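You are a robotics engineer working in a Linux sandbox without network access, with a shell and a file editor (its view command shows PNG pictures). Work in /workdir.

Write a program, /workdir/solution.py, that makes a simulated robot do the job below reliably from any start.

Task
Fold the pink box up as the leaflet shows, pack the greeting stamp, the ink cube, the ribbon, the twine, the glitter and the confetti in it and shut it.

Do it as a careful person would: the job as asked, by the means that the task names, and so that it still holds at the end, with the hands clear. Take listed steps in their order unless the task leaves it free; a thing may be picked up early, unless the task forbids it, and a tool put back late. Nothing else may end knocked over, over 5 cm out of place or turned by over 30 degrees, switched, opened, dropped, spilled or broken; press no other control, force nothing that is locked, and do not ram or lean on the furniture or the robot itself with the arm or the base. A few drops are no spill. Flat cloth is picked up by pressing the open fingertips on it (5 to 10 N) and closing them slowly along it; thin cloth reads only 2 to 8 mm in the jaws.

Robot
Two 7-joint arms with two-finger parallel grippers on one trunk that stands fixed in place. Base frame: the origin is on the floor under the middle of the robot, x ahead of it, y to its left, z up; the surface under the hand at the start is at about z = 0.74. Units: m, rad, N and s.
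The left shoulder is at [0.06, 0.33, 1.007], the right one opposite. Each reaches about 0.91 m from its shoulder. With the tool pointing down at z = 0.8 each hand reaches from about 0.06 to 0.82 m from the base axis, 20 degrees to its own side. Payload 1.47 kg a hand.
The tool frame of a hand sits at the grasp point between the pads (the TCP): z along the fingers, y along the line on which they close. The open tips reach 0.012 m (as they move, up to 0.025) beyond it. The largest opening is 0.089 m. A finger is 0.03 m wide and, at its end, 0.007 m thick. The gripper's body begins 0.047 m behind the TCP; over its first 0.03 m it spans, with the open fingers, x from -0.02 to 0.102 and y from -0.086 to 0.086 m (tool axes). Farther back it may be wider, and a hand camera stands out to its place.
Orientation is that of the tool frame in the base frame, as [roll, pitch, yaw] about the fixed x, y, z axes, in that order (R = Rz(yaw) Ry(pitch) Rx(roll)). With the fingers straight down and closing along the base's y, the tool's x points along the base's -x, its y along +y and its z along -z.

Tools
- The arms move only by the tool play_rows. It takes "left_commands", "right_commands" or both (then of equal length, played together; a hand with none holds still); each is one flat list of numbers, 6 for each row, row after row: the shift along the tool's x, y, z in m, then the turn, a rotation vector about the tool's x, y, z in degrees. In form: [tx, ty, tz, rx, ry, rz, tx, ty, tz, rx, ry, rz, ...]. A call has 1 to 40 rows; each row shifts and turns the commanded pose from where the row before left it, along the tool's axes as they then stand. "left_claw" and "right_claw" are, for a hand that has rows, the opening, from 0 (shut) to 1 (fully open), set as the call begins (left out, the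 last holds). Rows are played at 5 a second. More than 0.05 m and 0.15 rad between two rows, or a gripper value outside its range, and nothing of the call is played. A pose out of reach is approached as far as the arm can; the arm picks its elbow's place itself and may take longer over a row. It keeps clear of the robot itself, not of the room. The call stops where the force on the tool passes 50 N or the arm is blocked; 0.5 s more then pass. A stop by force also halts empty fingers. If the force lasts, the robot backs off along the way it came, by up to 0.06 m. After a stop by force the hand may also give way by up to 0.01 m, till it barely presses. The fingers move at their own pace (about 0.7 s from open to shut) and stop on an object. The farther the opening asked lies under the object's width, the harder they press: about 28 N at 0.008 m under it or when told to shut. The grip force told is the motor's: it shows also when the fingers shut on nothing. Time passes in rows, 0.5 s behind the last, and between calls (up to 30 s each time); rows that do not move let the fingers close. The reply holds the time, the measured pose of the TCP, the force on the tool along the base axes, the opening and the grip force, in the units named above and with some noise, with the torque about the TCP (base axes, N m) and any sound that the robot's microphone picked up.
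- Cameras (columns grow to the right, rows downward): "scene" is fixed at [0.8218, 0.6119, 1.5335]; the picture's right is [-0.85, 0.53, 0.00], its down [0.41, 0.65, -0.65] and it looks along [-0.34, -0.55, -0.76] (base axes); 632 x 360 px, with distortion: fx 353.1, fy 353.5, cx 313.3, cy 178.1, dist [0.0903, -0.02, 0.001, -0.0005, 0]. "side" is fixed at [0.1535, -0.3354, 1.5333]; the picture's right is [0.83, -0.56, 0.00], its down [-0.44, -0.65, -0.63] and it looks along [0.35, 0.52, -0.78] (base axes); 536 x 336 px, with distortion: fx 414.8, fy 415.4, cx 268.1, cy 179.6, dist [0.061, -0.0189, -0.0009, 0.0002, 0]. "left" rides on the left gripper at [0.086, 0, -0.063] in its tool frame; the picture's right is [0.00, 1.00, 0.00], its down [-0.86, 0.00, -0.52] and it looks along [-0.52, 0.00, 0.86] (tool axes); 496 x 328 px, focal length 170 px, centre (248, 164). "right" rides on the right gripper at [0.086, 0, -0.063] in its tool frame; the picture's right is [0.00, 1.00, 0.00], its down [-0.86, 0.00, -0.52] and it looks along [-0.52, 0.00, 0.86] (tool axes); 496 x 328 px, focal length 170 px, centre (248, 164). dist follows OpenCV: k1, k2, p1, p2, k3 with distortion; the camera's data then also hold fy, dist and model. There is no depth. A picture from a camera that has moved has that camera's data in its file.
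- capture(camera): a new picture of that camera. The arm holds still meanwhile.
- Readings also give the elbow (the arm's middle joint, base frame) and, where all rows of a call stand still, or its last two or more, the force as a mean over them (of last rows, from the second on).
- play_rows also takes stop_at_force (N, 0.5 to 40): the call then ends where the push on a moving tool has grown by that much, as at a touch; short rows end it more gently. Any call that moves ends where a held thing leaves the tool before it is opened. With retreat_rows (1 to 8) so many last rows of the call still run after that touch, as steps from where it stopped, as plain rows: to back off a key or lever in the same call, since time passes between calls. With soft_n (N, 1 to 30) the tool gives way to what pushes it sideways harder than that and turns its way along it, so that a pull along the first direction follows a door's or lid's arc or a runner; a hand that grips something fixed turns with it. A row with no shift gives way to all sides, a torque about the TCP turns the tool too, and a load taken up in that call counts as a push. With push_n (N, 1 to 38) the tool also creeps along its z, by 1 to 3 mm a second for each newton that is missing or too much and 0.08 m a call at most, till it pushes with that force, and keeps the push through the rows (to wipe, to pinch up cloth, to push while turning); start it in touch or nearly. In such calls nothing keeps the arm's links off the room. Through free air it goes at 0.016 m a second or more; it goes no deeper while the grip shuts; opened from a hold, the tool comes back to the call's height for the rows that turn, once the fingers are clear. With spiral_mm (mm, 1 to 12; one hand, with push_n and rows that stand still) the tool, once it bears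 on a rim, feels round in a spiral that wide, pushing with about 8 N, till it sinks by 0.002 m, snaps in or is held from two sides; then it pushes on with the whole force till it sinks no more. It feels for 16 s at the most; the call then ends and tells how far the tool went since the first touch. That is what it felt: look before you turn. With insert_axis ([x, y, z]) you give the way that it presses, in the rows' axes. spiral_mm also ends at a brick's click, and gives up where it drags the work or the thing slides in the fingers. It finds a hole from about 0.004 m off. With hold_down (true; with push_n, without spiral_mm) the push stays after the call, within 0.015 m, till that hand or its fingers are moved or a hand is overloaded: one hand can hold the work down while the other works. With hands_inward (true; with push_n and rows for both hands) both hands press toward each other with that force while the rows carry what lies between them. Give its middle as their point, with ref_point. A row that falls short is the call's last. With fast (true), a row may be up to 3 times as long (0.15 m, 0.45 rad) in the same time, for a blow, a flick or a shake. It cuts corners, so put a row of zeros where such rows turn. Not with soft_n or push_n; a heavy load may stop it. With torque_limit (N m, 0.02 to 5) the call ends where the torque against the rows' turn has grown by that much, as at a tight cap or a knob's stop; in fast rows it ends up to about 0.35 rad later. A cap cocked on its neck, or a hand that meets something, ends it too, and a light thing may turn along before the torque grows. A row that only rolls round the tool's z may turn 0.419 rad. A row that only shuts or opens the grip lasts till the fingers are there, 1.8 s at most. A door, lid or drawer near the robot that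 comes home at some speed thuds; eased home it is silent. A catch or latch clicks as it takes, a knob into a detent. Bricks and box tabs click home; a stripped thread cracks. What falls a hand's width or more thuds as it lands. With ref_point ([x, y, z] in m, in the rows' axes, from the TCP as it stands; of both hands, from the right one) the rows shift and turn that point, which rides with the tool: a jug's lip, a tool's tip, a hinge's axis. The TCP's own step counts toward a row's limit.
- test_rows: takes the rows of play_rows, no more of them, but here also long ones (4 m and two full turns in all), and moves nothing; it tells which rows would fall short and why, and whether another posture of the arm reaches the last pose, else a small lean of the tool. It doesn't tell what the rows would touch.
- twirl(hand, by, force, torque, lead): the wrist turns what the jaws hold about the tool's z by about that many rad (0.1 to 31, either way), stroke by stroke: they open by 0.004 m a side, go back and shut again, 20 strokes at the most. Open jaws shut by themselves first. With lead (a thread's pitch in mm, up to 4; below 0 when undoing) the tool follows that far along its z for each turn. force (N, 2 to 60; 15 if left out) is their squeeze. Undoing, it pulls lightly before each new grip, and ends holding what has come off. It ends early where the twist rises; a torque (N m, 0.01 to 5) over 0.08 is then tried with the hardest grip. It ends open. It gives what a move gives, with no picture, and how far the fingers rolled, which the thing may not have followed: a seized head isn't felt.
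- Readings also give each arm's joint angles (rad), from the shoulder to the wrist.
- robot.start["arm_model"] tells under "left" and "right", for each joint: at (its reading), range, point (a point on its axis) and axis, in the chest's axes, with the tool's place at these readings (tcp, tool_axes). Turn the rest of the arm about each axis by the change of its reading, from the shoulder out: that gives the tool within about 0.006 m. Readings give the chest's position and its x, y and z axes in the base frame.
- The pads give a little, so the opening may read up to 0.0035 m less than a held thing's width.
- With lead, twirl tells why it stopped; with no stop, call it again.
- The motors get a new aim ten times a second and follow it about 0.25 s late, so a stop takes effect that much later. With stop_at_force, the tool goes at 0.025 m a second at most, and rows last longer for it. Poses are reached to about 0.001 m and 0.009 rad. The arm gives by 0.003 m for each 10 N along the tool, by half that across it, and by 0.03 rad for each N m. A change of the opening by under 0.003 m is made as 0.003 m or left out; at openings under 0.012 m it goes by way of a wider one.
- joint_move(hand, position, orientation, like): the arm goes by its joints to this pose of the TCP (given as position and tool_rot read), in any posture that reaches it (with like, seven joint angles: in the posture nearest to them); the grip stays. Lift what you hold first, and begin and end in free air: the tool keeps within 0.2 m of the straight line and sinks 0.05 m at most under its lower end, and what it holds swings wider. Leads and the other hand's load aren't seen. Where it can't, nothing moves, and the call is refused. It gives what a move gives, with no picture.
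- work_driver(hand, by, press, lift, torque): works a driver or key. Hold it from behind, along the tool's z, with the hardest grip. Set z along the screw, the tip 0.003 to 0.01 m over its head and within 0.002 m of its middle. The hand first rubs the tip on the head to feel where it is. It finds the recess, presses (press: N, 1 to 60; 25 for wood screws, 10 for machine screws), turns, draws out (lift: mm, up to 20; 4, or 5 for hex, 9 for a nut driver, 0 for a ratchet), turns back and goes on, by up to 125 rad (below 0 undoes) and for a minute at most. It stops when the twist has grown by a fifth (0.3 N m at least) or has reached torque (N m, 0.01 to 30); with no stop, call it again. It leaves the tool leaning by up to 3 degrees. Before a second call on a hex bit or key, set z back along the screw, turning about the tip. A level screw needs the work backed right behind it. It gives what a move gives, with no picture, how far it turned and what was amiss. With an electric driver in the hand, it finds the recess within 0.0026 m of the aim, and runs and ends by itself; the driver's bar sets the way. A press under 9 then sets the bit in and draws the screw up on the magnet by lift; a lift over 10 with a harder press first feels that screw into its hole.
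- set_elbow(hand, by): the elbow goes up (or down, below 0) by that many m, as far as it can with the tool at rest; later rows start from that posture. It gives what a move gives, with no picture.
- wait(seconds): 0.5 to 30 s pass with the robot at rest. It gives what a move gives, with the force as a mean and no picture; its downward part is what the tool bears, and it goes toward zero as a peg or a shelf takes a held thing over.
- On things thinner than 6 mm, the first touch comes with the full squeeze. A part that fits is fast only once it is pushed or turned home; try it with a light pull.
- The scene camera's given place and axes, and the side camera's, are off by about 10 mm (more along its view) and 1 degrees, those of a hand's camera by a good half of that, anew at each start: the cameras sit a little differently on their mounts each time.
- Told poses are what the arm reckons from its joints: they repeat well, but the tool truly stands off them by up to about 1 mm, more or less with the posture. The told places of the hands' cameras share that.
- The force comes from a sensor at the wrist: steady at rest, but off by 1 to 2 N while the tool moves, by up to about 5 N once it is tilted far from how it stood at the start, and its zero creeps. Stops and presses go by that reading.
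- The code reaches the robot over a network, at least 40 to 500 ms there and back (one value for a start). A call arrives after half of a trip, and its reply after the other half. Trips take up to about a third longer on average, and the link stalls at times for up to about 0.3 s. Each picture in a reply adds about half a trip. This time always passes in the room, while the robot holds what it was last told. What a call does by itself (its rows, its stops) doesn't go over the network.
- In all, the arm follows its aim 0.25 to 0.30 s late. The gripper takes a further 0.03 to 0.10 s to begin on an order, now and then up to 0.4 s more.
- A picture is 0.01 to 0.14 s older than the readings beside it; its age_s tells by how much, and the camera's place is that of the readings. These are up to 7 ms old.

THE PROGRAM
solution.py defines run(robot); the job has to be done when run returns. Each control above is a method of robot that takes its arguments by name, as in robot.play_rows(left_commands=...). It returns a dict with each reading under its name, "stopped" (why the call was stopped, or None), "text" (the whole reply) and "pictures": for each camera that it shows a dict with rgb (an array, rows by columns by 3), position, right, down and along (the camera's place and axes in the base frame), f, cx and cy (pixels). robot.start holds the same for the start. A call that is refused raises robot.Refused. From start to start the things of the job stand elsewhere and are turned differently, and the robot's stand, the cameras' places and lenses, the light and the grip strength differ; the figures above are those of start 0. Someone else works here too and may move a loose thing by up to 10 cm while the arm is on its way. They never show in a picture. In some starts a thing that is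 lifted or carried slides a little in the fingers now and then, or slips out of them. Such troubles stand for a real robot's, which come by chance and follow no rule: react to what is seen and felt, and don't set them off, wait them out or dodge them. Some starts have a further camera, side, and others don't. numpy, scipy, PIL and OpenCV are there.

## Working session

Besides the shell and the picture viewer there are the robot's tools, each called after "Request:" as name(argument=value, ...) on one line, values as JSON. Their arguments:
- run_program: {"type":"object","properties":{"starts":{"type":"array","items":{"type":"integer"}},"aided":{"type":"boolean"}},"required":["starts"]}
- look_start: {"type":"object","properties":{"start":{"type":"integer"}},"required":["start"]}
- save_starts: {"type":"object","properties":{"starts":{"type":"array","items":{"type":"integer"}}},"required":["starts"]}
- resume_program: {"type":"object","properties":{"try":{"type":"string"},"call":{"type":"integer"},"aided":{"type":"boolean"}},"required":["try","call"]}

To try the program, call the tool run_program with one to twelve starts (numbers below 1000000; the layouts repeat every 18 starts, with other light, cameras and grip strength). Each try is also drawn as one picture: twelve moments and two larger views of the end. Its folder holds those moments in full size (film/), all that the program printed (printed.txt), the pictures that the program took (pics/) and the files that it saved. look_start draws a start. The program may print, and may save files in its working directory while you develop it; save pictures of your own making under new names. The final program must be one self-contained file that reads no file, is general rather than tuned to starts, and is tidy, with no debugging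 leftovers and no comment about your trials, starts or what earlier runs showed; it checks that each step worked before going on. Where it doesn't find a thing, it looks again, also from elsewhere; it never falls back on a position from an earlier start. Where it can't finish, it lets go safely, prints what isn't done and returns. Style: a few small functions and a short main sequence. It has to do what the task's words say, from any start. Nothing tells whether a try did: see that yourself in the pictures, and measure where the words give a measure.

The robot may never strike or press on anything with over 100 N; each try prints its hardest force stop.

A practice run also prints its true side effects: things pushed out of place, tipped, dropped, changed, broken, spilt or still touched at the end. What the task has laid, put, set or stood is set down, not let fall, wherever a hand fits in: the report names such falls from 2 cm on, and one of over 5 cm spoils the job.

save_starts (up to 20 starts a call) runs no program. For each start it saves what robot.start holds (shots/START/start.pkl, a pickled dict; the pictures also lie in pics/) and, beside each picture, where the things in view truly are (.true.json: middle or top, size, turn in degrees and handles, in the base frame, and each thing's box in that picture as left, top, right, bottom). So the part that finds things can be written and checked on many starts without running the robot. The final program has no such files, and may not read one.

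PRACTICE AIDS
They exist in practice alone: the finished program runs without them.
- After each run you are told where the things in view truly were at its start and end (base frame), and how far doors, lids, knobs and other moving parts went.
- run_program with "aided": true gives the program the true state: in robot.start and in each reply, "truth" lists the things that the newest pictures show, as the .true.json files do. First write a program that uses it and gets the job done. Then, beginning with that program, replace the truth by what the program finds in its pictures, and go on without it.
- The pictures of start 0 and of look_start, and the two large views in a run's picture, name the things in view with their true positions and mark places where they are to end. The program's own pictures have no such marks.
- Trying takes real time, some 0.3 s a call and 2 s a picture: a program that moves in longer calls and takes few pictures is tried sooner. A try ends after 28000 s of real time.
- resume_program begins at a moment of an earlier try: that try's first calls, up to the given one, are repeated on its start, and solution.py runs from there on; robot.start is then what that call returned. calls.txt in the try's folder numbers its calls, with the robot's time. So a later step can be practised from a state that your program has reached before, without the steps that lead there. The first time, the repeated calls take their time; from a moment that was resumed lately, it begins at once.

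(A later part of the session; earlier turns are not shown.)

```bash
cd /workdir; cat src/g_pack.py
```

```text
# ---------------------------------------------------------------- the supplies

# name: (width in the jaws, length, turns that look alike, colour of the top, place in the box)
ITEMS = {'greeting stamp': (28, 44, 180, (-0.1, 0.2), (4, -22)),
         'ink cube': (34, 34, 90, (0.6, -0.4), (-4, 27)),
         'ribbon': (48, 48, 0, (-0.05, 0.4), (-59, -22)),
         'twine': (48, 48, 0, (-0.5, 0.2), (59, 27)),
         'glitter': (40, 40, 0, (-0.03, 0.16), (63, -22)),
         'confetti': (40, 40, 0, (-0.03, 0.16), (-63, 27))}
WHITE = np.array([0.13, -0.25])
ITEM_HEIGHT, BOARD_HEIGHT = 19, 8


def top_kernels(name, yaw):
    """Masks for an item's top: its face, and its rim weighted by the direction in which that runs."""
    width, length, symmetry = ITEMS[name][:3]
    dx, dy = np.indices((61, 61)) - 30.
    if symmetry:
        u, v = np.abs(dx * cos(yaw) + dy * sin(yaw)) - length / 2, np.abs(dy * cos(yaw) - dx * sin(yaw)) - width / 2
        border = 1.5 * (name == 'greeting stamp')  # its printed border shows even on wood of its own colour
        outside, normal = np.maximum(u, v) + border, yaw + 90 * (v > u)
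    else:
        outside, normal = np.hypot(dx, dy) - width / 2, heading([dx, dy])
    rim, face = np.exp(-outside ** 2), outside < 2
    return face / face.sum(), rim * cos(2 * normal) / rim.sum(), rim * sin(2 * normal) / rim.sum()


def edge_directions(view, grid, mounts, blur):
    """The edges on a grid of points, as the cosine and sine of twice their direction."""
    picture = view.sample(np.dstack([np.log(view.rgb + 25.), view.magenta]), grid, mounts)
    gx, gy = np.gradient(cv2.GaussianBlur(picture, (0, 0), blur), axis=(0, 1))
    strength = (gx ** 2 + gy ** 2).sum(2) + 0.07 ** 2
    return (gx ** 2 - gy ** 2).sum(2) / strength, 2 * (gx * gy).sum(2) / strength


def locate(view, mounts, name, middle, radius, height, others):
    """The best match near `middle` for an item whose top is that high: its score, place and yaw."""
    offsets = np.indices((2 * radius + 61,) * 2).transpose(1, 2, 0) - radius - 30.
    grid = np.insert(offsets + middle[:2], 2, TABLE_Z + height, 2)
    colours = view.sample(np.dstack([view.magenta, -view.blue - 0.65 * view.magenta]), grid, mounts) - WHITE
    edges = edge_directions(view, grid, mounts, 1)
    symmetry, tint = ITEMS[name][2], np.array(ITEMS[name][3])
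    seen = cv2.filter2D(colours, -1, top_kernels(name, 0)[0])
    pale = tint @ tint < 0.04  # the jars of glitter and confetti, which are handled alike
    depth = np.clip(seen @ tint / (tint @ tint), -0.15 if pale else 0.5, 1.3)  # glare washes the colour out
    penalty = np.linalg.norm(seen - depth[..., None] * tint, axis=2) * (2 if pale else 1)
    penalty += (np.linalg.norm(offsets, axis=2) > radius)
    for place in others:
        penalty += np.linalg.norm((grid - place)[..., :2], axis=2) < 20
    matches = []
    for yaw in range(0, symmetry or 1, 4):
        score = sum(cv2.filter2D(e, -1, k) for e, k in zip(edges, top_kernels(name, yaw)[1:])) - penalty
        matches.append((score.max(), grid[np.unravel_index(score.argmax(), score.shape)], yaw))
    return max(matches, key=lambda match: match[0])


def in_box(rig, place):
    return (np.abs(rig.spot(place)[:2]) < [101, 66]).all()


def floor_under(rig, place):
    return 3 if in_box(rig, place) else BOARD_HEIGHT * (rig.table.room(place)[0] < 6)


def other_places(rig, name):
    """Where the other items are, as far as that is known."""
    return ([rig.point([*ITEMS[item][4], 0]) for item in rig.packed]
            + [seen[0] for item, seen in rig.loose.items() if seen and item != name])


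def sight(rig, view, name, middle, radius):
    """The item's place (the middle of its top) and yaw, or None. How high its top is depends on where it lies."""
    others = other_places(rig, name)
    _, place, _ = locate(view, rig.box, name, middle, radius, BOARD_HEIGHT + ITEM_HEIGHT, others)
    score, place, yaw = locate(view, rig.box, name, place, 10, floor_under(rig, place) + ITEM_HEIGHT, others)
    return (place, yaw) if score > 0.5 else None


def overlooking(rig, point, turn, height=210):
    """A pose of the right hand for a look at point, the camera `turn` from the arm's heading."""
    arm = (point - SHOULDER[RIGHT]) * [1, 1, 0]
    camera, reach = heading(arm) + turn, np.linalg.norm(arm)
    over = SHOULDER[RIGHT] + arm * np.clip(reach, 330, 660) / reach + 25 * rot(Z, camera) @ X
    return rig.local(tip_at([*over[:2], TABLE_Z + height], tool(camera)))


def find_item(rig, name):
    """Look over the board, the box and the table between them; note every loose item that is seen."""
    board, box = rig.table.board, box_frame(rig.box)[0]
    for turn in (110, 20):
        for point in (board, box, (board + box) / 2):
            rig.travel({RIGHT: overlooking(rig, point, turn)}, {RIGHT: FULL_OPENING})
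            view = rig.view(RIGHT)
            rig.loose = {}
            scores = {item: locate(view, rig.box, item, point, 150, BOARD_HEIGHT + ITEM_HEIGHT, [])[0]
                      for item in ITEMS if item not in rig.packed}
            for item in sorted(scores, key=scores.get, reverse=True):  # the surest first: some look alike
                rig.loose[item] = sight(rig, view, item, point, 150)
            if rig.loose[name]:
                return
    raise Failed(f'the {name} was not found')


def item_corners(name):
    """Points round the item's two faces, as it lies flat."""
    width, length, symmetry = ITEMS[name][:3]
    angles = np.arange(45, 405, 90 if symmetry else 15)
    rim = np.c_[length * cos(angles), width * sin(angles)] / (2 ** 0.5 if symmetry else 2)
    return np.vstack([np.insert(rim, 2, z, 1) for z in (0, ITEM_HEIGHT)])


def resting_poses(name):
    """How a fallen item may rest: its yaw, its corners and, if it is on edge, the hand's turns that suit it."""
    width, length, symmetry = ITEMS[name][:3]
    for yaw in range(0, symmetry or 1, 6):
        yield yaw, item_corners(name) @ rot(Z, yaw).T, None
    for tilt, edge, axis in product((-60, -30, 30, 60, 90), (0, 90)[:1 + (length > width)], range(0, 180, 12)):
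        corners = item_corners(name) @ (rot(Z, axis) @ rot(Y, tilt) @ rot(Z, edge)).T
        yield axis - edge, corners - [*corners[:, :2].mean(0), corners[:, 2].min()], (edge, edge + 180)


def outline_match(view, mounts, edges, points, middle):
    """How well the outline of the points fits the edges, for each shift on their 2 mm grid."""
    seen = view.on_plane(view.project(points, mounts)[0], 20, mounts)[:, :2] - middle
    hull = cv2.convexHull((seen[:, ::-1] * 2 + 90).astype(np.int32))
    mask = cv2.fillConvexPoly(np.zeros((180, 180), np.float32), hull, 1).reshape(45, 4, 45, 4).mean((1, 3))
    gx, gy = np.gradient(cv2.GaussianBlur(mask, (0, 0), 0.7))
    kernel = np.dstack([gx ** 2 - gy ** 2, 2 * gx * gy]) / (gx ** 2 + gy ** 2).sum()
    return cv2.matchTemplate(np.dstack(edges), kernel, cv2.TM_CCORR)


def match_fallen(rig, views, name, middle):
    """The best match near `middle` for an item that may rest in any way: its score, place, yaw and turns."""
    matches, poses = [], list(resting_poses(name))
    for tile in middle[:2] + list(product((-105, -35, 35, 105), repeat=2)):
        grid = np.insert(np.indices((81, 81)).transpose(1, 2, 0) * 2. - 80 + tile, 2, TABLE_Z + 20, 2)
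        edges, places = [edge_directions(view, grid, rig.box, 0.6) for view in views], grid[22:-22, 22:-22]
        taken = sum(np.linalg.norm((places - thing)[..., :2], axis=2) < 26 for thing in other_places(rig, name))
        foot = [*tile, TABLE_Z + floor_under(rig, grid[40, 40])]
        for yaw, corners, turns in poses:
            fits = np.mean([outline_match(view, rig.box, e, corners + foot, tile) for view, e in zip(views, edges)], 0)
            fits = fits - taken - 0.02 * bool(turns)
            place = places[np.unravel_index(fits.argmax(), fits.shape)].copy()
            place[2] = TABLE_Z + floor_under(rig, place) + corners[:, 2].mean() + ITEM_HEIGHT / 2
            matches.append((fits.max(), place, yaw, turns))
    return max(matches, key=lambda match: match[0])


def plan_grasp(rig, name, turns=None):
    """The width and the hand's orientation that keep it clear of its neighbours and within reach."""
    (place, yaw), (width, length, symmetry) = rig.loose[name], ITEMS[name][:3]
    arm = (place - SHOULDER[RIGHT])[:2]
    lean = max(np.linalg.norm(arm) - 690, 0) / 4.5
    things, card = other_places(rig, name), np.vstack(box_slabs(rig.box))

    def gap(points, obstacles):
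        return np.linalg.norm((points[:, None] - np.reshape(obstacles, (-1, 3)))[..., :2], axis=2).min(initial=999)

    options = []
    for turn in turns or range(0, 360, 90 if symmetry else 15):
        camera, jaws = yaw + turn, length if turn % 180 else width
        wrist, R = wrap(camera - heading(arm)), tool(camera)
        fingers = place + np.array(list(product((-14, 0, 14), (jaws / 2 + 14, -jaws / 2 - 14), [0]))) @ R.T
        body = place + np.array([(105, 0, 0), (0, 70, 0), (0, -70, 0)]) @ R.T
        cramped = [32 - gap(fingers, things), 12 - gap(fingers, card[card[:, 2] > TABLE_Z + 10]),
                   40 - gap(body, card[card[:, 2] > TABLE_Z + 60]), 25 - rig.table.room(body)[1].min()]
        cost = (np.maximum(cramped, 0).sum() + abs(wrist - 90) / 30 + (jaws - width) / 8
                + 100 * (abs(wrist) > 150) + 3 * lean * (1 - abs(cos(wrist))))
        tilt = -np.clip(lean / cos(wrist), -18, 18) if abs(cos(wrist)) > 0.4 else 0
        options.append((cost, jaws, camera - rig.box['yaw'], tilt))
    return min(options)[1:]


def take(rig, name, width, camera, tilt):
    """Lower the open jaws round the item, off the box's walls, and close them. Tells whether they hold it."""
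    place, _ = rig.loose.pop(name)
    (x, y, top), R = rig.spot(place), tool(camera, tilt, camera)
    by_wall, opening = abs(x) < 130 and abs(y) < 80, width + 20
    if in_box(rig, place):
        opening = width + 10
        span = np.abs(R[:2, :2]) @ [15, opening / 2 + 7]
        x, y = np.clip([x, y], span - [93, 54], [93, 59] - span)
    elif by_wall:
        x = np.sign(x) * max(abs(x), 122)

    def tips(z):
        return tip_at([x, y, z + 15 * sin(abs(tilt))], R, opening)

    rig.travel({RIGHT: tips(90)}, {RIGHT: opening})
    rig.go(RIGHT, [tips(56 if by_wall else top + 8)])
    if not rig.go(RIGHT, [tips(top - 8)], step=4, stop_at_force=3):
        rig.go(RIGHT, [tips(top - 20)], step=1.5, stop_at_force=2)
        rig.nudge(RIGHT, (tip_length(width) - tip_length(opening) + 2.5) * Z)
        rig.grip(RIGHT, width - 8)
        if abs(rig.opening(RIGHT) - width) < 5:
            return True
        rig.grip(RIGHT, opening)
    rig.go(RIGHT, [tips(100)])
    return False


def pick_up(rig, name):
    """Take the item from above. Tells the width and the hand's tilt, or None if it has to be found anew."""
    if not rig.loose.get(name):
        find_item(rig, name)
    for _ in range(3):
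        width, camera, tilt = plan_grasp(rig, name)
        place, yaw = rig.loose[name]
        above = tip_at([*rig.spot(place)[:2], 100], tool(camera, tilt, camera), width)
        rig.travel({RIGHT: above}, {RIGHT: width + 40})
        seen = rig.loose[name] = sight(rig, rig.view(RIGHT), name, place, 80)
        if not seen:
            return None
        if np.linalg.norm(seen[0] - place) < 15 and abs(wrap(4 * (seen[1] - yaw))) < 30:
            break
    return (width, tilt) if take(rig, name, width, camera, tilt) else None


def lay_flat(rig, width):
    """Beside the box, lean an item that is held on edge so far over that it settles on its face."""
    y = max((-25, 10, 45), key=lambda y: rig.table.room(rig.point([160, y, 0]))[0])
    way = [tip_at([140, y, z], tool(180, -35, 180), width) for z in (95, 45, 0)]
    rig.parted = rig.point([160, y, 0])
    rig.travel({RIGHT: way[0]})
    rig.go(RIGHT, way[:2])
    rig.touch(RIGHT, way[2])
    rig.grip(RIGHT, width + 20)
    rig.go(RIGHT, [backed(rig.pose(RIGHT), 50), way[0]])


def pick_up_fallen(rig, name):
    """Look where the item left the jaws and take it as it lies. Tells what pick_up tells."""
    views = []
    for aside, turn in ((35, 135), (-35, 135), (-35, -45), (35, -45)):
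        rig.travel({RIGHT: overlooking(rig, rig.parted + aside * Y, turn)}, {RIGHT: FULL_OPENING})
        views.append(rig.view(RIGHT))
    score, place, yaw, on_edge = match_fallen(rig, views, name, rig.parted)
    if score < 0.35:
        rig.parted = rig.parted if in_box(rig, rig.parted) else None
        return None
    rig.parted, rig.loose[name] = place, (place, yaw)
    width, camera, tilt = plan_grasp(rig, name, on_edge)
    if take(rig, name, width, camera, tilt):
        return lay_flat(rig, width) if on_edge else (width, tilt)
    return None


def put_in(rig, name, width, tilt):
    """Carry the item low over the side wall and set it down in its place. Tells whether it got there."""
    R, (x, y) = tool(270, tilt, 270), ITEMS[name][4]

    def at(x, y, z):
        return tip_at([x, y, z + 15 * sin(abs(tilt))], R, width)

    def held():
        return rig.opening(RIGHT) > width - 5

    p, Q = rig.pose(RIGHT)
    rig.parted = rig.point([x, y, 0])
    rig.go(RIGHT, [(np.array([*p[:2], at(0, 0, 62)[0][2]]), Q)])
    if p[0] > 100 and held():
        rig.travel({RIGHT: at(190, 3, 62)})
        if held():
            rig.go(RIGHT, [at(max(x, 60), 3, 62), at(x, y, 62)])
    if held():
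        rig.approach({RIGHT: at(x, y, 62)})
        rig.go(RIGHT, [at(x, y, 62)])
    for aside in np.sign(y) * np.array([0, 6, -6, 12, -12]):  # it may have slid in the jaws
        if not held():
            return False
        if not rig.go(RIGHT, [at(x, y + aside, 55), at(x, y + aside, 16)], step=4, stop_at_force=3):
            rig.touch(RIGHT, at(x, y + aside, -3))
            arrived = held()
            rig.grip(RIGHT, width + 7)
            rig.go(RIGHT, [at(x, y + aside, 90), at(190, 0, 100)])
            return arrived
        rig.go(RIGHT, [at(x, y + aside, 62)])
    raise Failed(f'there is no room for the {name}')


def pack_item(rig, name):
    rig.parted = None
    for _ in range(7):
        grasp = pick_up(rig, name) if rig.parted is None else pick_up_fallen(rig, name)
        if grasp and put_in(rig, name, *grasp):
            return
    if rig.parted is None or not in_box(rig, rig.parted):
        raise Failed(f'the {name} could not be packed')
    print(f'The {name} slipped into the box and is left as it lies.')


def pack(rig):
    rig.travel({LEFT: tip_at([-200, 60, 200], tool(90, 10, 180))})
    for name in ITEMS:
        pack_item(rig, name)
        rig.packed.add(name)
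        rig.box['packed'] = 1
```

```bash
cd /workdir; cat src/d_rig.py src/i_main.py
```

```text
# ---------------------------------------------------------------- the arms

POSTURE = {LEFT: [-0.5, -0.3, 0.4, 2.2, 0.1, 1.1], RIGHT: [0, 0.5, 0.9, 1.7, -0.4, 1.2]}


def wrist_angle(hand, pose):
    """The camera's heading from the arm's own; the wrist can't turn through 180."""
    return wrap(heading(pose[1][:, 0]) - heading(pose[0] - SHOULDER[hand]))


def within_reach(hand, pose):
    """The pose, drawn in towards the shoulder if the arm is too short for it."""
    wrist = pose[0] - 247 * pose[1][:, 2] - SHOULDER[hand]
    level = np.linalg.norm(wrist[:2])
    excess = level - 76 - np.sqrt(640 ** 2 - wrist[2] ** 2)
    return shifted(pose, -wrist * [1, 1, 0] * max(excess, 0) / level)


def turn_between(R, Q):
    return Rotation.from_matrix(R.T @ Q).as_rotvec()


def in_rows(start, waypoints, step):
    """Cut the way into rows. Each waypoint holds a pose for every moving hand."""
    rows, before = [], np.zeros((len(start), 3))
    for goal in waypoints:
        shifts = np.array([q - p for (p, _), (q, _) in zip(start, goal)])
        turns = np.array([turn_between(R, Q) for (_, R), (_, Q) in zip(start, goal)])
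        lengths, speeds = np.linalg.norm(shifts, axis=1), np.linalg.norm(before, axis=1)
        count = int(max(lengths.max() / step, np.linalg.norm(turns, axis=1).max() / 0.145) - 1e-6) + 1
        if ((speeds > 14) & ((before * shifts).sum(1) < 0.7 * speeds * lengths)).any():
            rows.append(start)  # a pause, so that the corner isn't cut
        rows += [[(p + shift * i / count, R @ Rotation.from_rotvec(turn * i / count).as_matrix())
                  for (p, R), shift, turn in zip(start, shifts, turns)] for i in range(1, count + 1)]
        start, before = goal, shifts / count
    return rows


class Rig:
    """The robot, moved in the box frame, and what is known of the box."""

    def __init__(self, robot):
        self.robot, self.last = robot, robot.start
        self.box = dict.fromkeys([*PANELS, *PLACE, 'on lid', 'packed'], 0)
        self.table, self.colours, self.pressing, self.clicks = None, {}, {}, 0
        self.loose, self.packed, self.parted = {}, set(), None
        self.aim = {hand: self.measured(hand) for hand in HANDS}

    def measured(self, hand):
        return (np.array(self.last[hand + '_position']) * 1000,
                Rotation.from_euler('xyz', self.last[hand + '_tool_rot']).as_matrix())

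    def local(self, pose):
        origin, B = box_frame(self.box)
        return B.T @ (pose[0] - origin), B.T @ pose[1]

    def world(self, pose):
        origin, B = box_frame(self.box)
        return origin + B @ pose[0], B @ pose[1]

    def spot(self, point):
        """A base-frame point in the box frame."""
        return self.local((point, np.eye(3)))[0]

    def point(self, spot):
        """A box-frame point in the base frame."""
        return self.world((np.array(spot, float), np.eye(3)))[0]

    def pose(self, hand):
        return self.local(self.aim[hand])

    def opening(self, hand):
        return self.last[hand + '_grip_width'] * 1000

    def force(self, hand):
        return box_frame(self.box)[1].T @ self.last[hand + '_force']

    def call(self, name, **arguments):
        try:
            self.last = getattr(self.robot, name)(**arguments)
        except self.robot.Refused as refusal:
            raise Failed(f'a move was refused ({refusal})') from None
        heard = re.search('heard:.*', self.last['text'])
        self.clicks += heard[0].count('click') if heard else 0

    def play(self, hands, rows, openings, options):
        for i, hand in enumerate(hands):
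            numbers = []
            for q, Q in (row[i] for row in rows):
                p, R = self.aim[hand]
                numbers += [*(R.T @ (q - p) / 1000), *np.degrees(turn_between(R, Q))]
                self.aim[hand] = q, Q
            options = {**options, hand + '_commands': [float(n) for n in numbers]}
            if openings.get(hand) is not None:
                options[hand + '_claw'] = float(np.clip(openings[hand] / FULL_OPENING, 0, 1))
        self.call('play_rows', **options)
        if self.last['stopped']:
            self.aim.update({hand: self.measured(hand) for hand in hands})
        return self.last['stopped']

    def move(self, ways, openings=None, step=45, **options):
        """Take the hands through their lists of poses together. Tells whether a touch ended it."""
        hands, length = list(ways), max(len(way) for way in ways.values())
        waypoints = [[self.world(way[min(i, len(way) - 1)]) for way in ways.values()] for i in range(length)]
        rows = in_rows([self.aim[hand] for hand in hands], waypoints, step)
        while rows:
            stopped = self.play(hands, rows[:40], openings or {}, options)
            if not stopped:
                rows = rows[40:]
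            elif 'left the tool' in stopped:
                done = min(int(re.search(r'row (\d+)', stopped)[1]), len(rows) - 1)
                self.parted = rows[max(done - 4, 0)][-1][0]  # the stop comes some rows late
                rows = in_rows([self.aim[hand] for hand in hands], rows[done:], step)
            elif 'stop_at_force' in options:
                return True
            else:
                raise Failed(f'a move was stopped ({stopped})')
        for hand in hands:
            if np.linalg.norm(self.measured(hand)[0] - self.aim[hand][0]) > 35:
                self.aim[hand] = self.measured(hand)
                raise Failed(f'the {hand} hand did not get where it should')
        return False

    def go(self, hand, way, opening=None, **options):
        return self.move({hand: way}, {hand: opening}, **options)

    def nudge(self, hand, by, opening=None, rows=2, **options):
        way = [shifted(self.pose(hand), by * (i + 1) / rows) for i in range(rows)]
        return self.go(hand, way, opening, **options)

    def grip(self, hand, opening):
        self.nudge(hand, 0 * Z, opening, 3)

    def dwell(self, seconds):
        self.call('wait', seconds=seconds)

    def travel(self, goals, openings=None):
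        """Through free air: up to the goal's height, then across, the wrist turning the way it can."""
        ways = {}
        for hand, (q, Q) in goals.items():
            p, R = self.pose(hand)
            ends = self.aim[hand], self.world((q, Q))
            turn = wrist_angle(hand, ends[1]) - wrist_angle(hand, ends[0]) + wrap(
                heading(ends[1][0] - SHOULDER[hand]) - heading(ends[0][0] - SHOULDER[hand]))
            top = max(p[2], q[2])
            p, over = np.array([*p[:2], top]), np.array([*q[:2], top])
            halfway = [((p + over) / 2, tool(heading(R[:, 0]) + turn / 2))] if abs(turn) > 120 else []
            way = [(p, R), *halfway, (over, Q)]
            ways[hand] = [self.local(within_reach(hand, self.world(pose))) for pose in way] + [(q, Q)]
        self.move(ways, openings)
        self.aim.update({hand: self.measured(hand) for hand in goals})

    def jump(self, hand, pose, posture=None):
        """Go by the joints, to set the elbow and the wrist anew."""
        p, R = self.world(pose)
        like = [*(posture or POSTURE[hand]), -SIGN[hand] * np.radians(wrist_angle(hand, (p, R)))]
        self.call('joint_move', hand=hand, position=(p / 1000).tolist(), like=[float(q) for q in like],
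                  orientation=Rotation.from_matrix(R).as_euler('xyz').tolist())
        self.aim[hand] = self.measured(hand)

    def touch(self, hand, pose, force=2):
        """Go down towards pose until the hand meets something; how far above pose that is."""
        if not self.go(hand, [pose], step=1.5, stop_at_force=force):
            raise Failed(f'the {hand} hand found nothing under it')
        return self.pose(hand)[0][2] - pose[0][2]

    def bear_down(self, hand, force=28):
        """Hold down what the fingers touch. The arm gives outwards under load, so it aims inwards."""
        inwards = (self.spot(SHOULDER[hand]) - self.pose(hand)[0]) * [1, 1, 0]
        self.pressing[hand] = (inwards * (2 / np.linalg.norm(inwards) + 0.009) - 12.6 * Z) * force / 28
        self.nudge(hand, self.pressing[hand], rows=3)
        self.keep_pushing(hand, force)

    def keep_pushing(self, hand, force):
        self.nudge(hand, 0 * Z, rows=3, push_n=force, hold_down=True,
                   insert_axis=(self.pose(hand)[1].T @ -Z).tolist())

    def let_up(self, hand, opening=None):
        if hand in self.pressing:
            self.nudge(hand, 3 * Z - self.pressing.pop(hand), rows=3)
        if opening:
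            self.grip(hand, opening)
        self.nudge(hand, 25 * Z)
        self.aim[hand] = self.measured(hand)
        self.nudge(hand, 60 * Z)

    def view(self, camera):
        view = View(camera, self.robot.capture(camera=camera)['pictures'][camera], self.colours.get(camera))
        self.colours[camera] = view.table
        return view

    def look(self, hands, angles=None):
        """Update the box's place, and the hinges for which `angles` lists the possible cases, the likeliest first.

        Tells how far the box was from where it was thought to be.
        """
        angles, before, views = angles or {}, self.box, [self.view(hand) for hand in hands]
        cases = [{**before, **dict(zip(angles, values))} for values in zip(*angles.values())] or [before]

        def refined(boxes):
            costs = [misfit(views, box) + 0.002 * (i > 0) for i, box in enumerate(boxes)]
            spreads = {'x': 5, 'y': 5, 'yaw': 2, **dict.fromkeys(angles, 8)}
            return fit(views, boxes[np.argmin(costs)], spreads, (6, 6, 3, 3, 1.5, 1.5))

        box = refined(cases)
        if misfit(views, box) > 0.06:
            moved = refined([search(views, case, (-20, 0, 20)) for case in cases])
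            box = moved if misfit(views, moved) < 0.8 * misfit(views, box) else box
        if misfit(views, box) > 0.18:
            raise Failed('the box does not look as it should')
        self.box = box
        return np.hypot(box['x'] - before['x'], box['y'] - before['y']) + 2 * abs(box['yaw'] - before['yaw'])

    def approach(self, goals, openings=None, angles=None):
        """Travel to poses over the box and look from there; follow the box if it has been moved."""
        for _ in range(4):
            self.travel(goals, openings)
            if self.look(list(goals), angles) < 10:
                return
        raise Failed('the box keeps moving')


# ---------------------------------------------------------------- the job

STEPS = {'find the flat box': survey,
         'move it into place': place_blank,
         'fold the left side': lambda rig: fold_side(rig, LEFT),
         'fold the right side': lambda rig: fold_side(rig, RIGHT),
         'start the front crease': start_front_crease,
         'roll the front wall over': roll_front,
         'lock the front wall': lock_front,
         'raise the back wall': raise_back_wall,
         'crease the wings and the flap': crease_lid,
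         'set the tray down': set_tray_down,
         'pack the supplies': pack,
         'shut the lid': shut_lid}


def let_go(rig, hand):
    """Set down what the hand carries, open it and lift it clear."""
    rig.aim[hand] = rig.measured(hand)
    if rig.opening(hand) > 20 and rig.last[hand + '_finger_force'] > 5:
        rig.nudge(hand, -rig.pose(hand)[0][2] * Z, step=1.5, stop_at_force=3)
    rig.let_up(hand, rig.opening(hand) + 12)


def run(robot):
    rig, to_do = Rig(robot), list(STEPS)
    try:
        while to_do:
            STEPS[to_do[0]](rig)
            to_do.pop(0)
        print('The box is folded, packed and shut.')
    except Failed as reason:
        print(f'Stopped, as {reason}. Not done: {", ".join(to_do)}.')
        for hand in HANDS:
            with suppress(Failed):
                let_go(rig, hand)
```

```bash
cd /workdir; cat src/a_geom.py src/b_model.py src/c_sight.py src/h_shut.py
```

```text
"""Fold the pink mailer box, pack the six craft supplies in it and shut the lid.

Lengths are in mm, angles in degrees. The box frame has its origin on the table under the middle of
the box's base, x towards its right side and y towards its lid.
"""
import re
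from contextlib import suppress
from itertools import product

import cv2
import numpy as np
from scipy.spatial.transform import Rotation

X, Y, Z = np.eye(3)
LEFT, RIGHT = HANDS = ('left', 'right')
SIGN = {LEFT: -1, RIGHT: 1}
SHOULDER = {LEFT: np.array([60, 330, 1007.]), RIGHT: np.array([60, -330, 1007.])}
TABLE_Z = 740
FULL_OPENING = 88.8


class Failed(Exception):
    """A step that could not be done."""


# ---------------------------------------------------------------- geometry

def sin(a):
    return np.sin(np.radians(a))


def cos(a):
    return np.cos(np.radians(a))


def wrap(a):
    return (a + 180) % 360 - 180


def heading(v):
    return np.degrees(np.arctan2(v[1], v[0]))


def rot(axis, a):
    return Rotation.from_rotvec(np.asarray(axis) * np.radians(a)).as_matrix()


def tool(camera, lean=0, towards=0):
    """Fingers down, the camera on the side `camera`, the wrist leaning `towards` a heading."""
    return rot([-sin(towards), cos(towards), 0], lean) @ rot(Z, camera) @ np.diag([1., -1, -1])


def tip_length(opening):
    """How far the fingertips reach beyond the TCP."""
    return np.sqrt(55 ** 2 - (opening / 2 - 8.9) ** 2) - 30


def tip_at(point, R, opening=0, finger=None, along=0):
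    """The pose with the fingertips' middle at point, or the pad edge of the finger on that side."""
    side = 0 if finger is None else np.sign(R[:, 1] @ finger)
    return np.asarray(point, float) - R @ [along, side * opening / 2, tip_length(opening)], R


def shifted(pose, by):
    return pose[0] + by, pose[1]


def backed(pose, by):
    return pose[0] - by * pose[1][:, 2], pose[1]


def turned(pose, pivot, axis, a):
    Q = rot(axis, a)
    return pivot + Q @ (pose[0] - pivot), Q @ pose[1]


# ---------------------------------------------------------------- the box

def mirrored(outline):
    return [(-x, y) for x, y in outline]


def strip(half0, y0, half1, y1):
    return [(-half0, y0), (half0, y0), (half1, y1), (-half1, y1)]


def blank_panels():
    """name: (parent, outward direction, the hinge's distance from the middle, flat outline)."""
    panels = {
        'base': (None, Y, 0, strip(101.5, -66.6, 101.5, 66.6)),
        'front wall': ('base', -Y, 66.6, strip(102, -66.6, 102, -113.8)),
        'wall top': ('front wall', -Y, 113.8, strip(98.5, -113.8, 98.5, -120.4)),
        'inner wall': ('wall top', -Y, 120.4, strip(98.5, -120.4, 96, -165)),
        'back wall': ('base', Y, 66.6, strip(102, 66.6, 102, 113.7)),
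        'lid': ('back wall', Y, 113.7, strip(97.5, 113.7, 97.5, 236.6)),
        'flap': ('lid', Y, 236.6, strip(92, 236.6, 80.5, 275.2))}
    right = {
        'side': [(101.5, -63.3), (149, -63.3), (149, 63.3), (101.5, 63.3)],
        'front ear': [(104, -63.3), (146.7, -63.3), (146.7, -103), (137, -122.3), (104, -122.3)],
        'back ear': [(104, 63.3), (146.7, 63.3), (146.7, 97.5), (137, 117.5), (104, 117.5)],
        'wing': [(97.5, 119), (110, 124.5), (120, 134.6), (135.7, 161), (135.7, 215.5), (97.5, 230.5)],
        'tab': [(37, -165), (75, -165), (70, -168), (42, -168)]}
    for hand, s in SIGN.items():
        hinges = {'side': ('base', s * X, 101.5), 'front ear': (hand + ' side', -Y, 63.3),
                  'back ear': (hand + ' side', Y, 63.3), 'wing': ('lid', s * X, 97.5),
                  'tab': ('inner wall', -Y, 165)}
        for part, outline in right.items():
            panels[f'{hand} {part}'] = hinges[part] + (outline if s > 0 else mirrored(outline),)
    return panels


def rim_points(outline, spacing=15):
    corners = np.array(outline, float)
    return np.vstack([np.linspace(p, q, int(np.linalg.norm(q - p) / spacing) + 1, endpoint=False)
                      for p, q in zip(corners, np.roll(corners, -1, 0))])


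PANELS = blank_panels()
SLABS = {name: np.vstack([np.insert(rim_points(panel[3]), 2, z, 1) for z in (0, 3)])
         for name, panel in PANELS.items()}
BACK_HINGE = np.array([0, 66.6, 0])
PLACE = ['x', 'y', 'yaw']


def box_frame(box):
    return np.array([box['x'], box['y'], TABLE_Z]), rot(Z, box['yaw'])


def box_slabs(box):
    """Points on each panel, in the base frame. `box` holds its place and its hinges' angles."""
    origin, B = box_frame(box)
    t, R = turned((np.zeros(3), np.eye(3)), BACK_HINGE, X, -box['back wall'] * box['on lid'])
    placed = {None: (origin + B @ t, B @ R)}
    for name, (parent, out, distance, _) in PANELS.items():
        t, R = turned((np.zeros(3), np.eye(3)), out * distance + 1.5 * Z, (out[1], -out[0], 0), box[name])
        placed[name] = placed[parent][0] + placed[parent][1] @ t, placed[parent][1] @ R
    return [placed[name][0] + SLABS[name] @ placed[name][1].T for name in PANELS]


# ---------------------------------------------------------------- sight

GRID_CORNER = np.array([100, -500])


def table_grid():
    """Points of the table's plane, 5 mm apart."""
    return np.insert(np.indices((180, 240)).transpose(1, 2, 0) * 5. + GRID_CORNER, 2, TABLE_Z, 2)


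def grid_cell(points):
    return np.clip(np.round((points[..., :2] - GRID_CORNER) / 5), 0, [179, 239]).astype(np.int32)


def commonest(colours):
    """The most frequent yellowish colour: that of the table."""
    counts, *edges = np.histogram2d(*colours.reshape(-1, 2).T, bins=50, range=[(-0.4, 0.1), (0.17, 0.67)])
    peak = np.unravel_index(cv2.GaussianBlur(counts, (0, 0), 1.5).argmax(), counts.shape)
    return np.array([edge[i] + 0.005 for edge, i in zip(edges, peak)], np.float32)


class View:
    """A picture, sorted into pink card, background and what may hide either."""

    def __init__(self, camera, picture, table=None):
        self.camera, self.rgb = camera, picture['rgb']
        self.position = np.array(picture['position']) * 1000
        self.axes = np.array([picture[k] for k in ('right', 'down', 'along')]).T
        self.focal = np.array([picture['f'], picture.get('fy', picture['f'])])
        self.centre = np.array([picture['cx'], picture['cy']])
        self.dist = np.array(picture.get('dist', np.zeros(5)), float)
        rgb = cv2.GaussianBlur(self.rgb.astype(np.float32), (0, 0), 0.7) + 3
        r, g, b = np.log(rgb).transpose(2, 0, 1)
        colour, self.bright = np.dstack([r + b - 2 * g, g - b]), rgb.max(2)
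        self.table = commonest(self.sample(colour, table_grid()[40:120, :220], {})) if table is None else table
        self.magenta, yellow = (colour - self.table).transpose(2, 0, 1)
        self.blue = -yellow - 0.65 * self.magenta  # zero for wood, pink card and any blend of the two
        self.pink = np.clip((self.magenta - 0.13) / 0.25, 0, 1)
        other = ((self.blue > 0.1) & (self.magenta < 0.28)) | (self.bright < 48) | (self.bright > 256)
        down, right = (np.indices(other.shape) - self.centre[::-1, None, None]) / self.focal[0]
        other |= down > 0.6 + 0.4 * right ** 6  # the gripper's own body
        other = cv2.morphologyEx(other.astype(np.uint8), cv2.MORPH_OPEN, np.ones((3, 3)))
        self.known = 1 - cv2.dilate(other, np.ones((7, 7))).astype(np.float32)

    def placed(self, mounts):
        """The camera's place and axes, corrected for how it sits on its mount."""
        error = [mounts.get((self.camera, i), 0) for i in range(6)]
        return self.position + self.axes @ error[:3], self.axes @ rot(error[3:], 1)

    def project(self, points, mounts):
        """Pixels of base-frame points, and which of them lie before the camera."""
        position, axes = self.placed(mounts)
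        q = (points - position) @ axes
        xy = q[..., :2] / np.maximum(q[..., 2:], 15)
        r2 = np.minimum((xy ** 2).sum(-1, keepdims=True), 2)
        return xy * (1 + self.dist[0] * r2 + self.dist[1] * r2 ** 2) * self.focal + self.centre, q[..., 2] > 15

    def on_plane(self, pixels, height, mounts):
        """Where the pixels' rays meet the level plane that high above the table."""
        position, axes = self.placed(mounts)
        xy = ((pixels - self.centre) / self.focal).reshape(-1, 1, 2)
        rays = np.insert(cv2.undistortPoints(xy, np.eye(3), self.dist)[:, 0], 2, 1, 1) @ axes.T
        return position + rays * (TABLE_Z + height - position[2]) / np.minimum(rays[:, 2:], -0.05)

    def sample(self, image, points, mounts):
        """The image's values at a grid of base-frame points; 0 outside the picture."""
        pixels, ahead = self.project(points, mounts)
        pixels[~ahead] = -10
        return cv2.remap(image.astype(np.float32), pixels.astype(np.float32), None, cv2.INTER_LINEAR)

    def silhouette(self, slabs, mounts, scale=4):
        h, w = self.pink.shape
        pixels, ahead = self.project(np.vstack(slabs), mounts)
        pixels = np.round(((pixels + 0.5) * scale - 0.5) * 16).astype(np.int32)
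        canvas = np.zeros((h * scale, w * scale), np.uint8)
        cuts = np.cumsum([len(s) for s in slabs])[:-1]
        for points, seen in zip(np.split(pixels, cuts), np.split(ahead, cuts)):
            if seen.sum() > 2:
                cv2.fillConvexPoly(canvas, cv2.convexHull(points[seen]), 255, shift=4)
        return cv2.resize(canvas, (w, h), interpolation=cv2.INTER_AREA).astype(np.float32) / 255


def telling(view, box):
    """The pixels that tell card from background: those not hidden by the hands or by what is packed."""
    if not box['packed']:
        return view.known
    origin, B = box_frame(box)
    contents = origin + np.array(list(product((-88, 88), (-50, 55), (3, 24)))) @ B.T
    return view.known * np.maximum(1 - view.silhouette([contents], box, 1), view.pink)


def blurred(image, sigma):
    step = max(1, int(sigma / 1.5))
    small = cv2.resize(image, None, fx=1 / step, fy=1 / step, interpolation=cv2.INTER_AREA)
    return cv2.GaussianBlur(small, (0, 0), sigma / step).ravel()


def largest_patch(mask):
    mask = cv2.morphologyEx(mask.astype(np.uint8), cv2.MORPH_OPEN, np.ones((3, 3)))
    count, labels, stats, _ = cv2.connectedComponentsWithStats(mask)
    return (labels == 1 + stats[1:, cv2.CC_STAT_AREA].argmax()).astype(np.uint8) if count > 1 else mask


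def misfit(views, box):
    """The share of the box's outline region that the pictures contradict."""
    slabs, wrong, area = box_slabs(box), 0, 1
    for view in views:
        drawn = view.silhouette(slabs, box, 1)
        near = cv2.dilate(drawn, np.ones((41, 41))) * telling(view, box)
        wrong += (np.abs(drawn - view.pink) * near).sum()
        area += (np.maximum(drawn, view.pink) * near).sum()
    return wrong / area if area > 1500 else 1


def fit(views, box, spreads, blurs=(6, 3, 1.5, 1.5)):
    """Adjust the entries of `box` named in `spreads`, so that its outline matches the pictures."""
    box, keys = dict(box), list(spreads)
    start, prior = np.array([box.get(k, 0) for k in keys], float), 1 / np.array(list(spreads.values())) ** 2
    steps = [(1 if k[1] < 3 else 0.25) if isinstance(k, tuple) else {'x': 1, 'y': 1, 'yaw': 0.5}.get(k, 2)
             for k in keys]
    values = start.copy()
    for sigma in blurs:
        H, g = np.diag(prior), prior * (start - values)
        nudged = [{**box, k: v + s} for k, v, s in zip(keys, values, steps)]
        slabs = box_slabs(box)
        moved = [slabs if isinstance(k, tuple) else box_slabs(b) for k, b in zip(keys, nudged)]
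        for view in views:
            drawn, known = view.silhouette(slabs, box), telling(view, box)
            error = blurred((view.pink - drawn) * known, sigma)
            J = np.zeros((len(keys), len(error)))
            for i, k in enumerate(keys):
                if not isinstance(k, tuple) or k[0] == view.camera:
                    J[i] = blurred((view.silhouette(moved[i], nudged[i]) - drawn) * known, sigma) / steps[i]
            weight = 1 / (1 + (error / 0.15) ** 2) ** (1 if sigma > 2 else 2)
            H += (J * weight) @ J.T
            g += (J * weight) @ error
        values += np.linalg.solve(H, g)
        box.update(zip(keys, values))
    return box


def search(views, box, turns):
    """Lay the box over the largest pink patch, trying it turned by each of `turns`."""
    view = max(views, key=lambda v: (v.pink * v.known).sum())

    def middle(mask):
        m = cv2.moments(mask)
        return view.on_plane(np.array([m['m10'], m['m01']]) / max(m['m00'], 1), 0, box)[0]

    seen = middle(largest_patch((view.pink > 0.5) * view.known))
    tries = []
    for turn in turns:
        guess = {**box, 'x': seen[0], 'y': seen[1], 'yaw': box['yaw'] + turn}
        for _ in range(4):
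            shift = seen - middle(view.silhouette(box_slabs(guess), guess, 1) * view.known)
            guess.update(x=guess['x'] + shift[0], y=guess['y'] + shift[1])
        tries.append(guess)
    best = sorted(tries, key=lambda b: misfit(views, b))[:3]
    loose = {'x': 100, 'y': 100, 'yaw': 30}
    return min((fit(views, b, loose, (12, 12, 6, 6, 3)) for b in best), key=lambda b: misfit(views, b))


class Table:
    """Where the table's front edge runs, and how far each place is from the board and the leaflet."""

    def __init__(self, views, box):
        grid = table_grid()

        def votes(test):
            return sum(v.sample(test(v) & (v.bright > 48), grid, box) > 0.5 for v in views)

        taken = np.zeros(grid.shape[:2], np.uint8)
        board = largest_patch(votes(lambda v: (v.blue > 0.27) & (v.magenta < 0.2)) >= 2)
        if board.any():
            cv2.fillConvexPoly(board, cv2.boxPoints(cv2.minAreaRect(cv2.findNonZero(board))).round().astype(int), 1)
        for slab in box_slabs(box):
            cv2.fillConvexPoly(taken, cv2.convexHull(grid_cell(slab)[:, ::-1].copy()), 1)
        wood = votes(lambda v: (v.magenta < 0.06) & (v.blue < 0.1))
        tall = (wood == 0) & (grid[..., 0] > 600) & (cv2.dilate(taken | board, np.ones((5, 5))) == 0)
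        tall = cv2.morphologyEx(tall.astype(np.uint8), cv2.MORPH_OPEN, np.ones((5, 5)))
        self.to_board, self.to_tall = (5 * np.minimum(cv2.distanceTransform(1 - m, cv2.DIST_L2, 5), 99)
                                       for m in (board, tall))
        self.board = grid[board > 0].mean(0) if board.any() else None
        colours = np.hstack([v.sample(np.log(v.rgb + 8.), grid[:80, 80:200], box) for v in views])
        colours = np.ma.masked_less(colours, 2)
        steps = np.ma.median(np.abs(colours[4:] - colours[:-4]).sum(2), 1).filled(0)
        self.edge = grid[2 + steps.argmax(), 0, 0]

    def room(self, points):
        """Distances of the points from the board, from anything tall and from the table's edge."""
        i, j = np.moveaxis(grid_cell(points), -1, 0)
        return self.to_board[i, j], self.to_tall[i, j], points[..., 0] - self.edge


# ---------------------------------------------------------------- shutting the lid

def on_lid(angle, along, inside=0):
    """(y, z) of a point of the lid, which has been turned by `angle` on the upright back wall."""
    return np.array([66.6 - along * sin(angle) - inside * cos(angle), 48.6 + along * cos(angle) - inside * sin(angle)])


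def bring_lid_down(rig):
    """The left hand's open jaws bring the lid over; the right hand backs the box, then tucks the flap in."""
    def right(y, z):
        return tip_at([0, y, z], rot(X, 25) @ tool(270), along=-15)

    def left(y, z, lean):
        Q = rot(X, -lean)
        return tip_at(np.array([0, y, z]) + 7 * Q @ Y, Q @ tool(180), 69, -Y)

    def raising(a, gap=0):
        lean = np.interp(a, [35, 90], [6, 35])
        return left(68.1 + 171 * cos(a) + gap - 22 * sin(lean), 171 * sin(a) - 22 * cos(lean), lean)

    def lowering(a):
        return left(*on_lid(a, np.interp(a, [0, 60], [100, 72]), -1.5), np.interp(a, [0, 40, 68], [35, 35, 26]))

    def tucking(a):
        r = 28 - (a - 45) / 20
        return right(*on_lid(68, 122.9 + r * cos(a) + 1.5 * sin(a), r * sin(a) - 1.5 * cos(a)))

    rig.approach({LEFT: left(225, 170, 0), RIGHT: right(-75, 130)}, {LEFT: 69, RIGHT: 0},
                 {'back wall': [rig.box['back wall']]})
    start = min(rig.box['back wall'], 60)
    rig.go(RIGHT, [right(-75, 130), right(-75, 40), right(-68.5, 40)])
    rig.go(LEFT, [left(235, 170, 0), raising(start, 22)])
    rig.go(LEFT, [raising(a) for a in np.linspace(start, 90, 12)])
    way = [lowering(a) for a in (*range(15, 61, 5), 64, 68)]
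    rig.go(LEFT, way)
    rig.box['back wall'] = 90
    rig.look(HANDS, {'lid': (68, 42)})
    if rig.box['lid'] < 55:  # a wing has caught on a side
        rig.go(LEFT, [*way[::-1], raising(90), raising(60), left(225, 170, 0)])
        return
    rig.go(RIGHT, [right(-100, 45), right(-100, 95), *(tucking(a) for a in range(45, 111, 5))])
    rig.nudge(RIGHT, [0, 8, 1] * np.ones(3), rows=3)
    rig.nudge(LEFT, -10 * Z, rows=3)
    rig.nudge(RIGHT, -30 * Y + 10 * Z, rows=3)
    rig.nudge(LEFT, -14 * Z, rows=5)
    rig.dwell(2)
    rig.nudge(LEFT, 5 * Y + 20 * Z, rows=4)
    rig.move({LEFT: [tip_at([0, 100, 190], tool(180))], RIGHT: [right(-120, 170)]})


def shut_lid(rig):
    for _ in range(3):
        bring_lid_down(rig)
        rig.look(HANDS, {'back wall': (88, 88, 48, 35), 'lid': (90, 65, 26, 0), 'flap': (90, 60, 60, 60)})
        if rig.box['lid'] > 82:
            return
    raise Failed('the lid does not stay shut')
```

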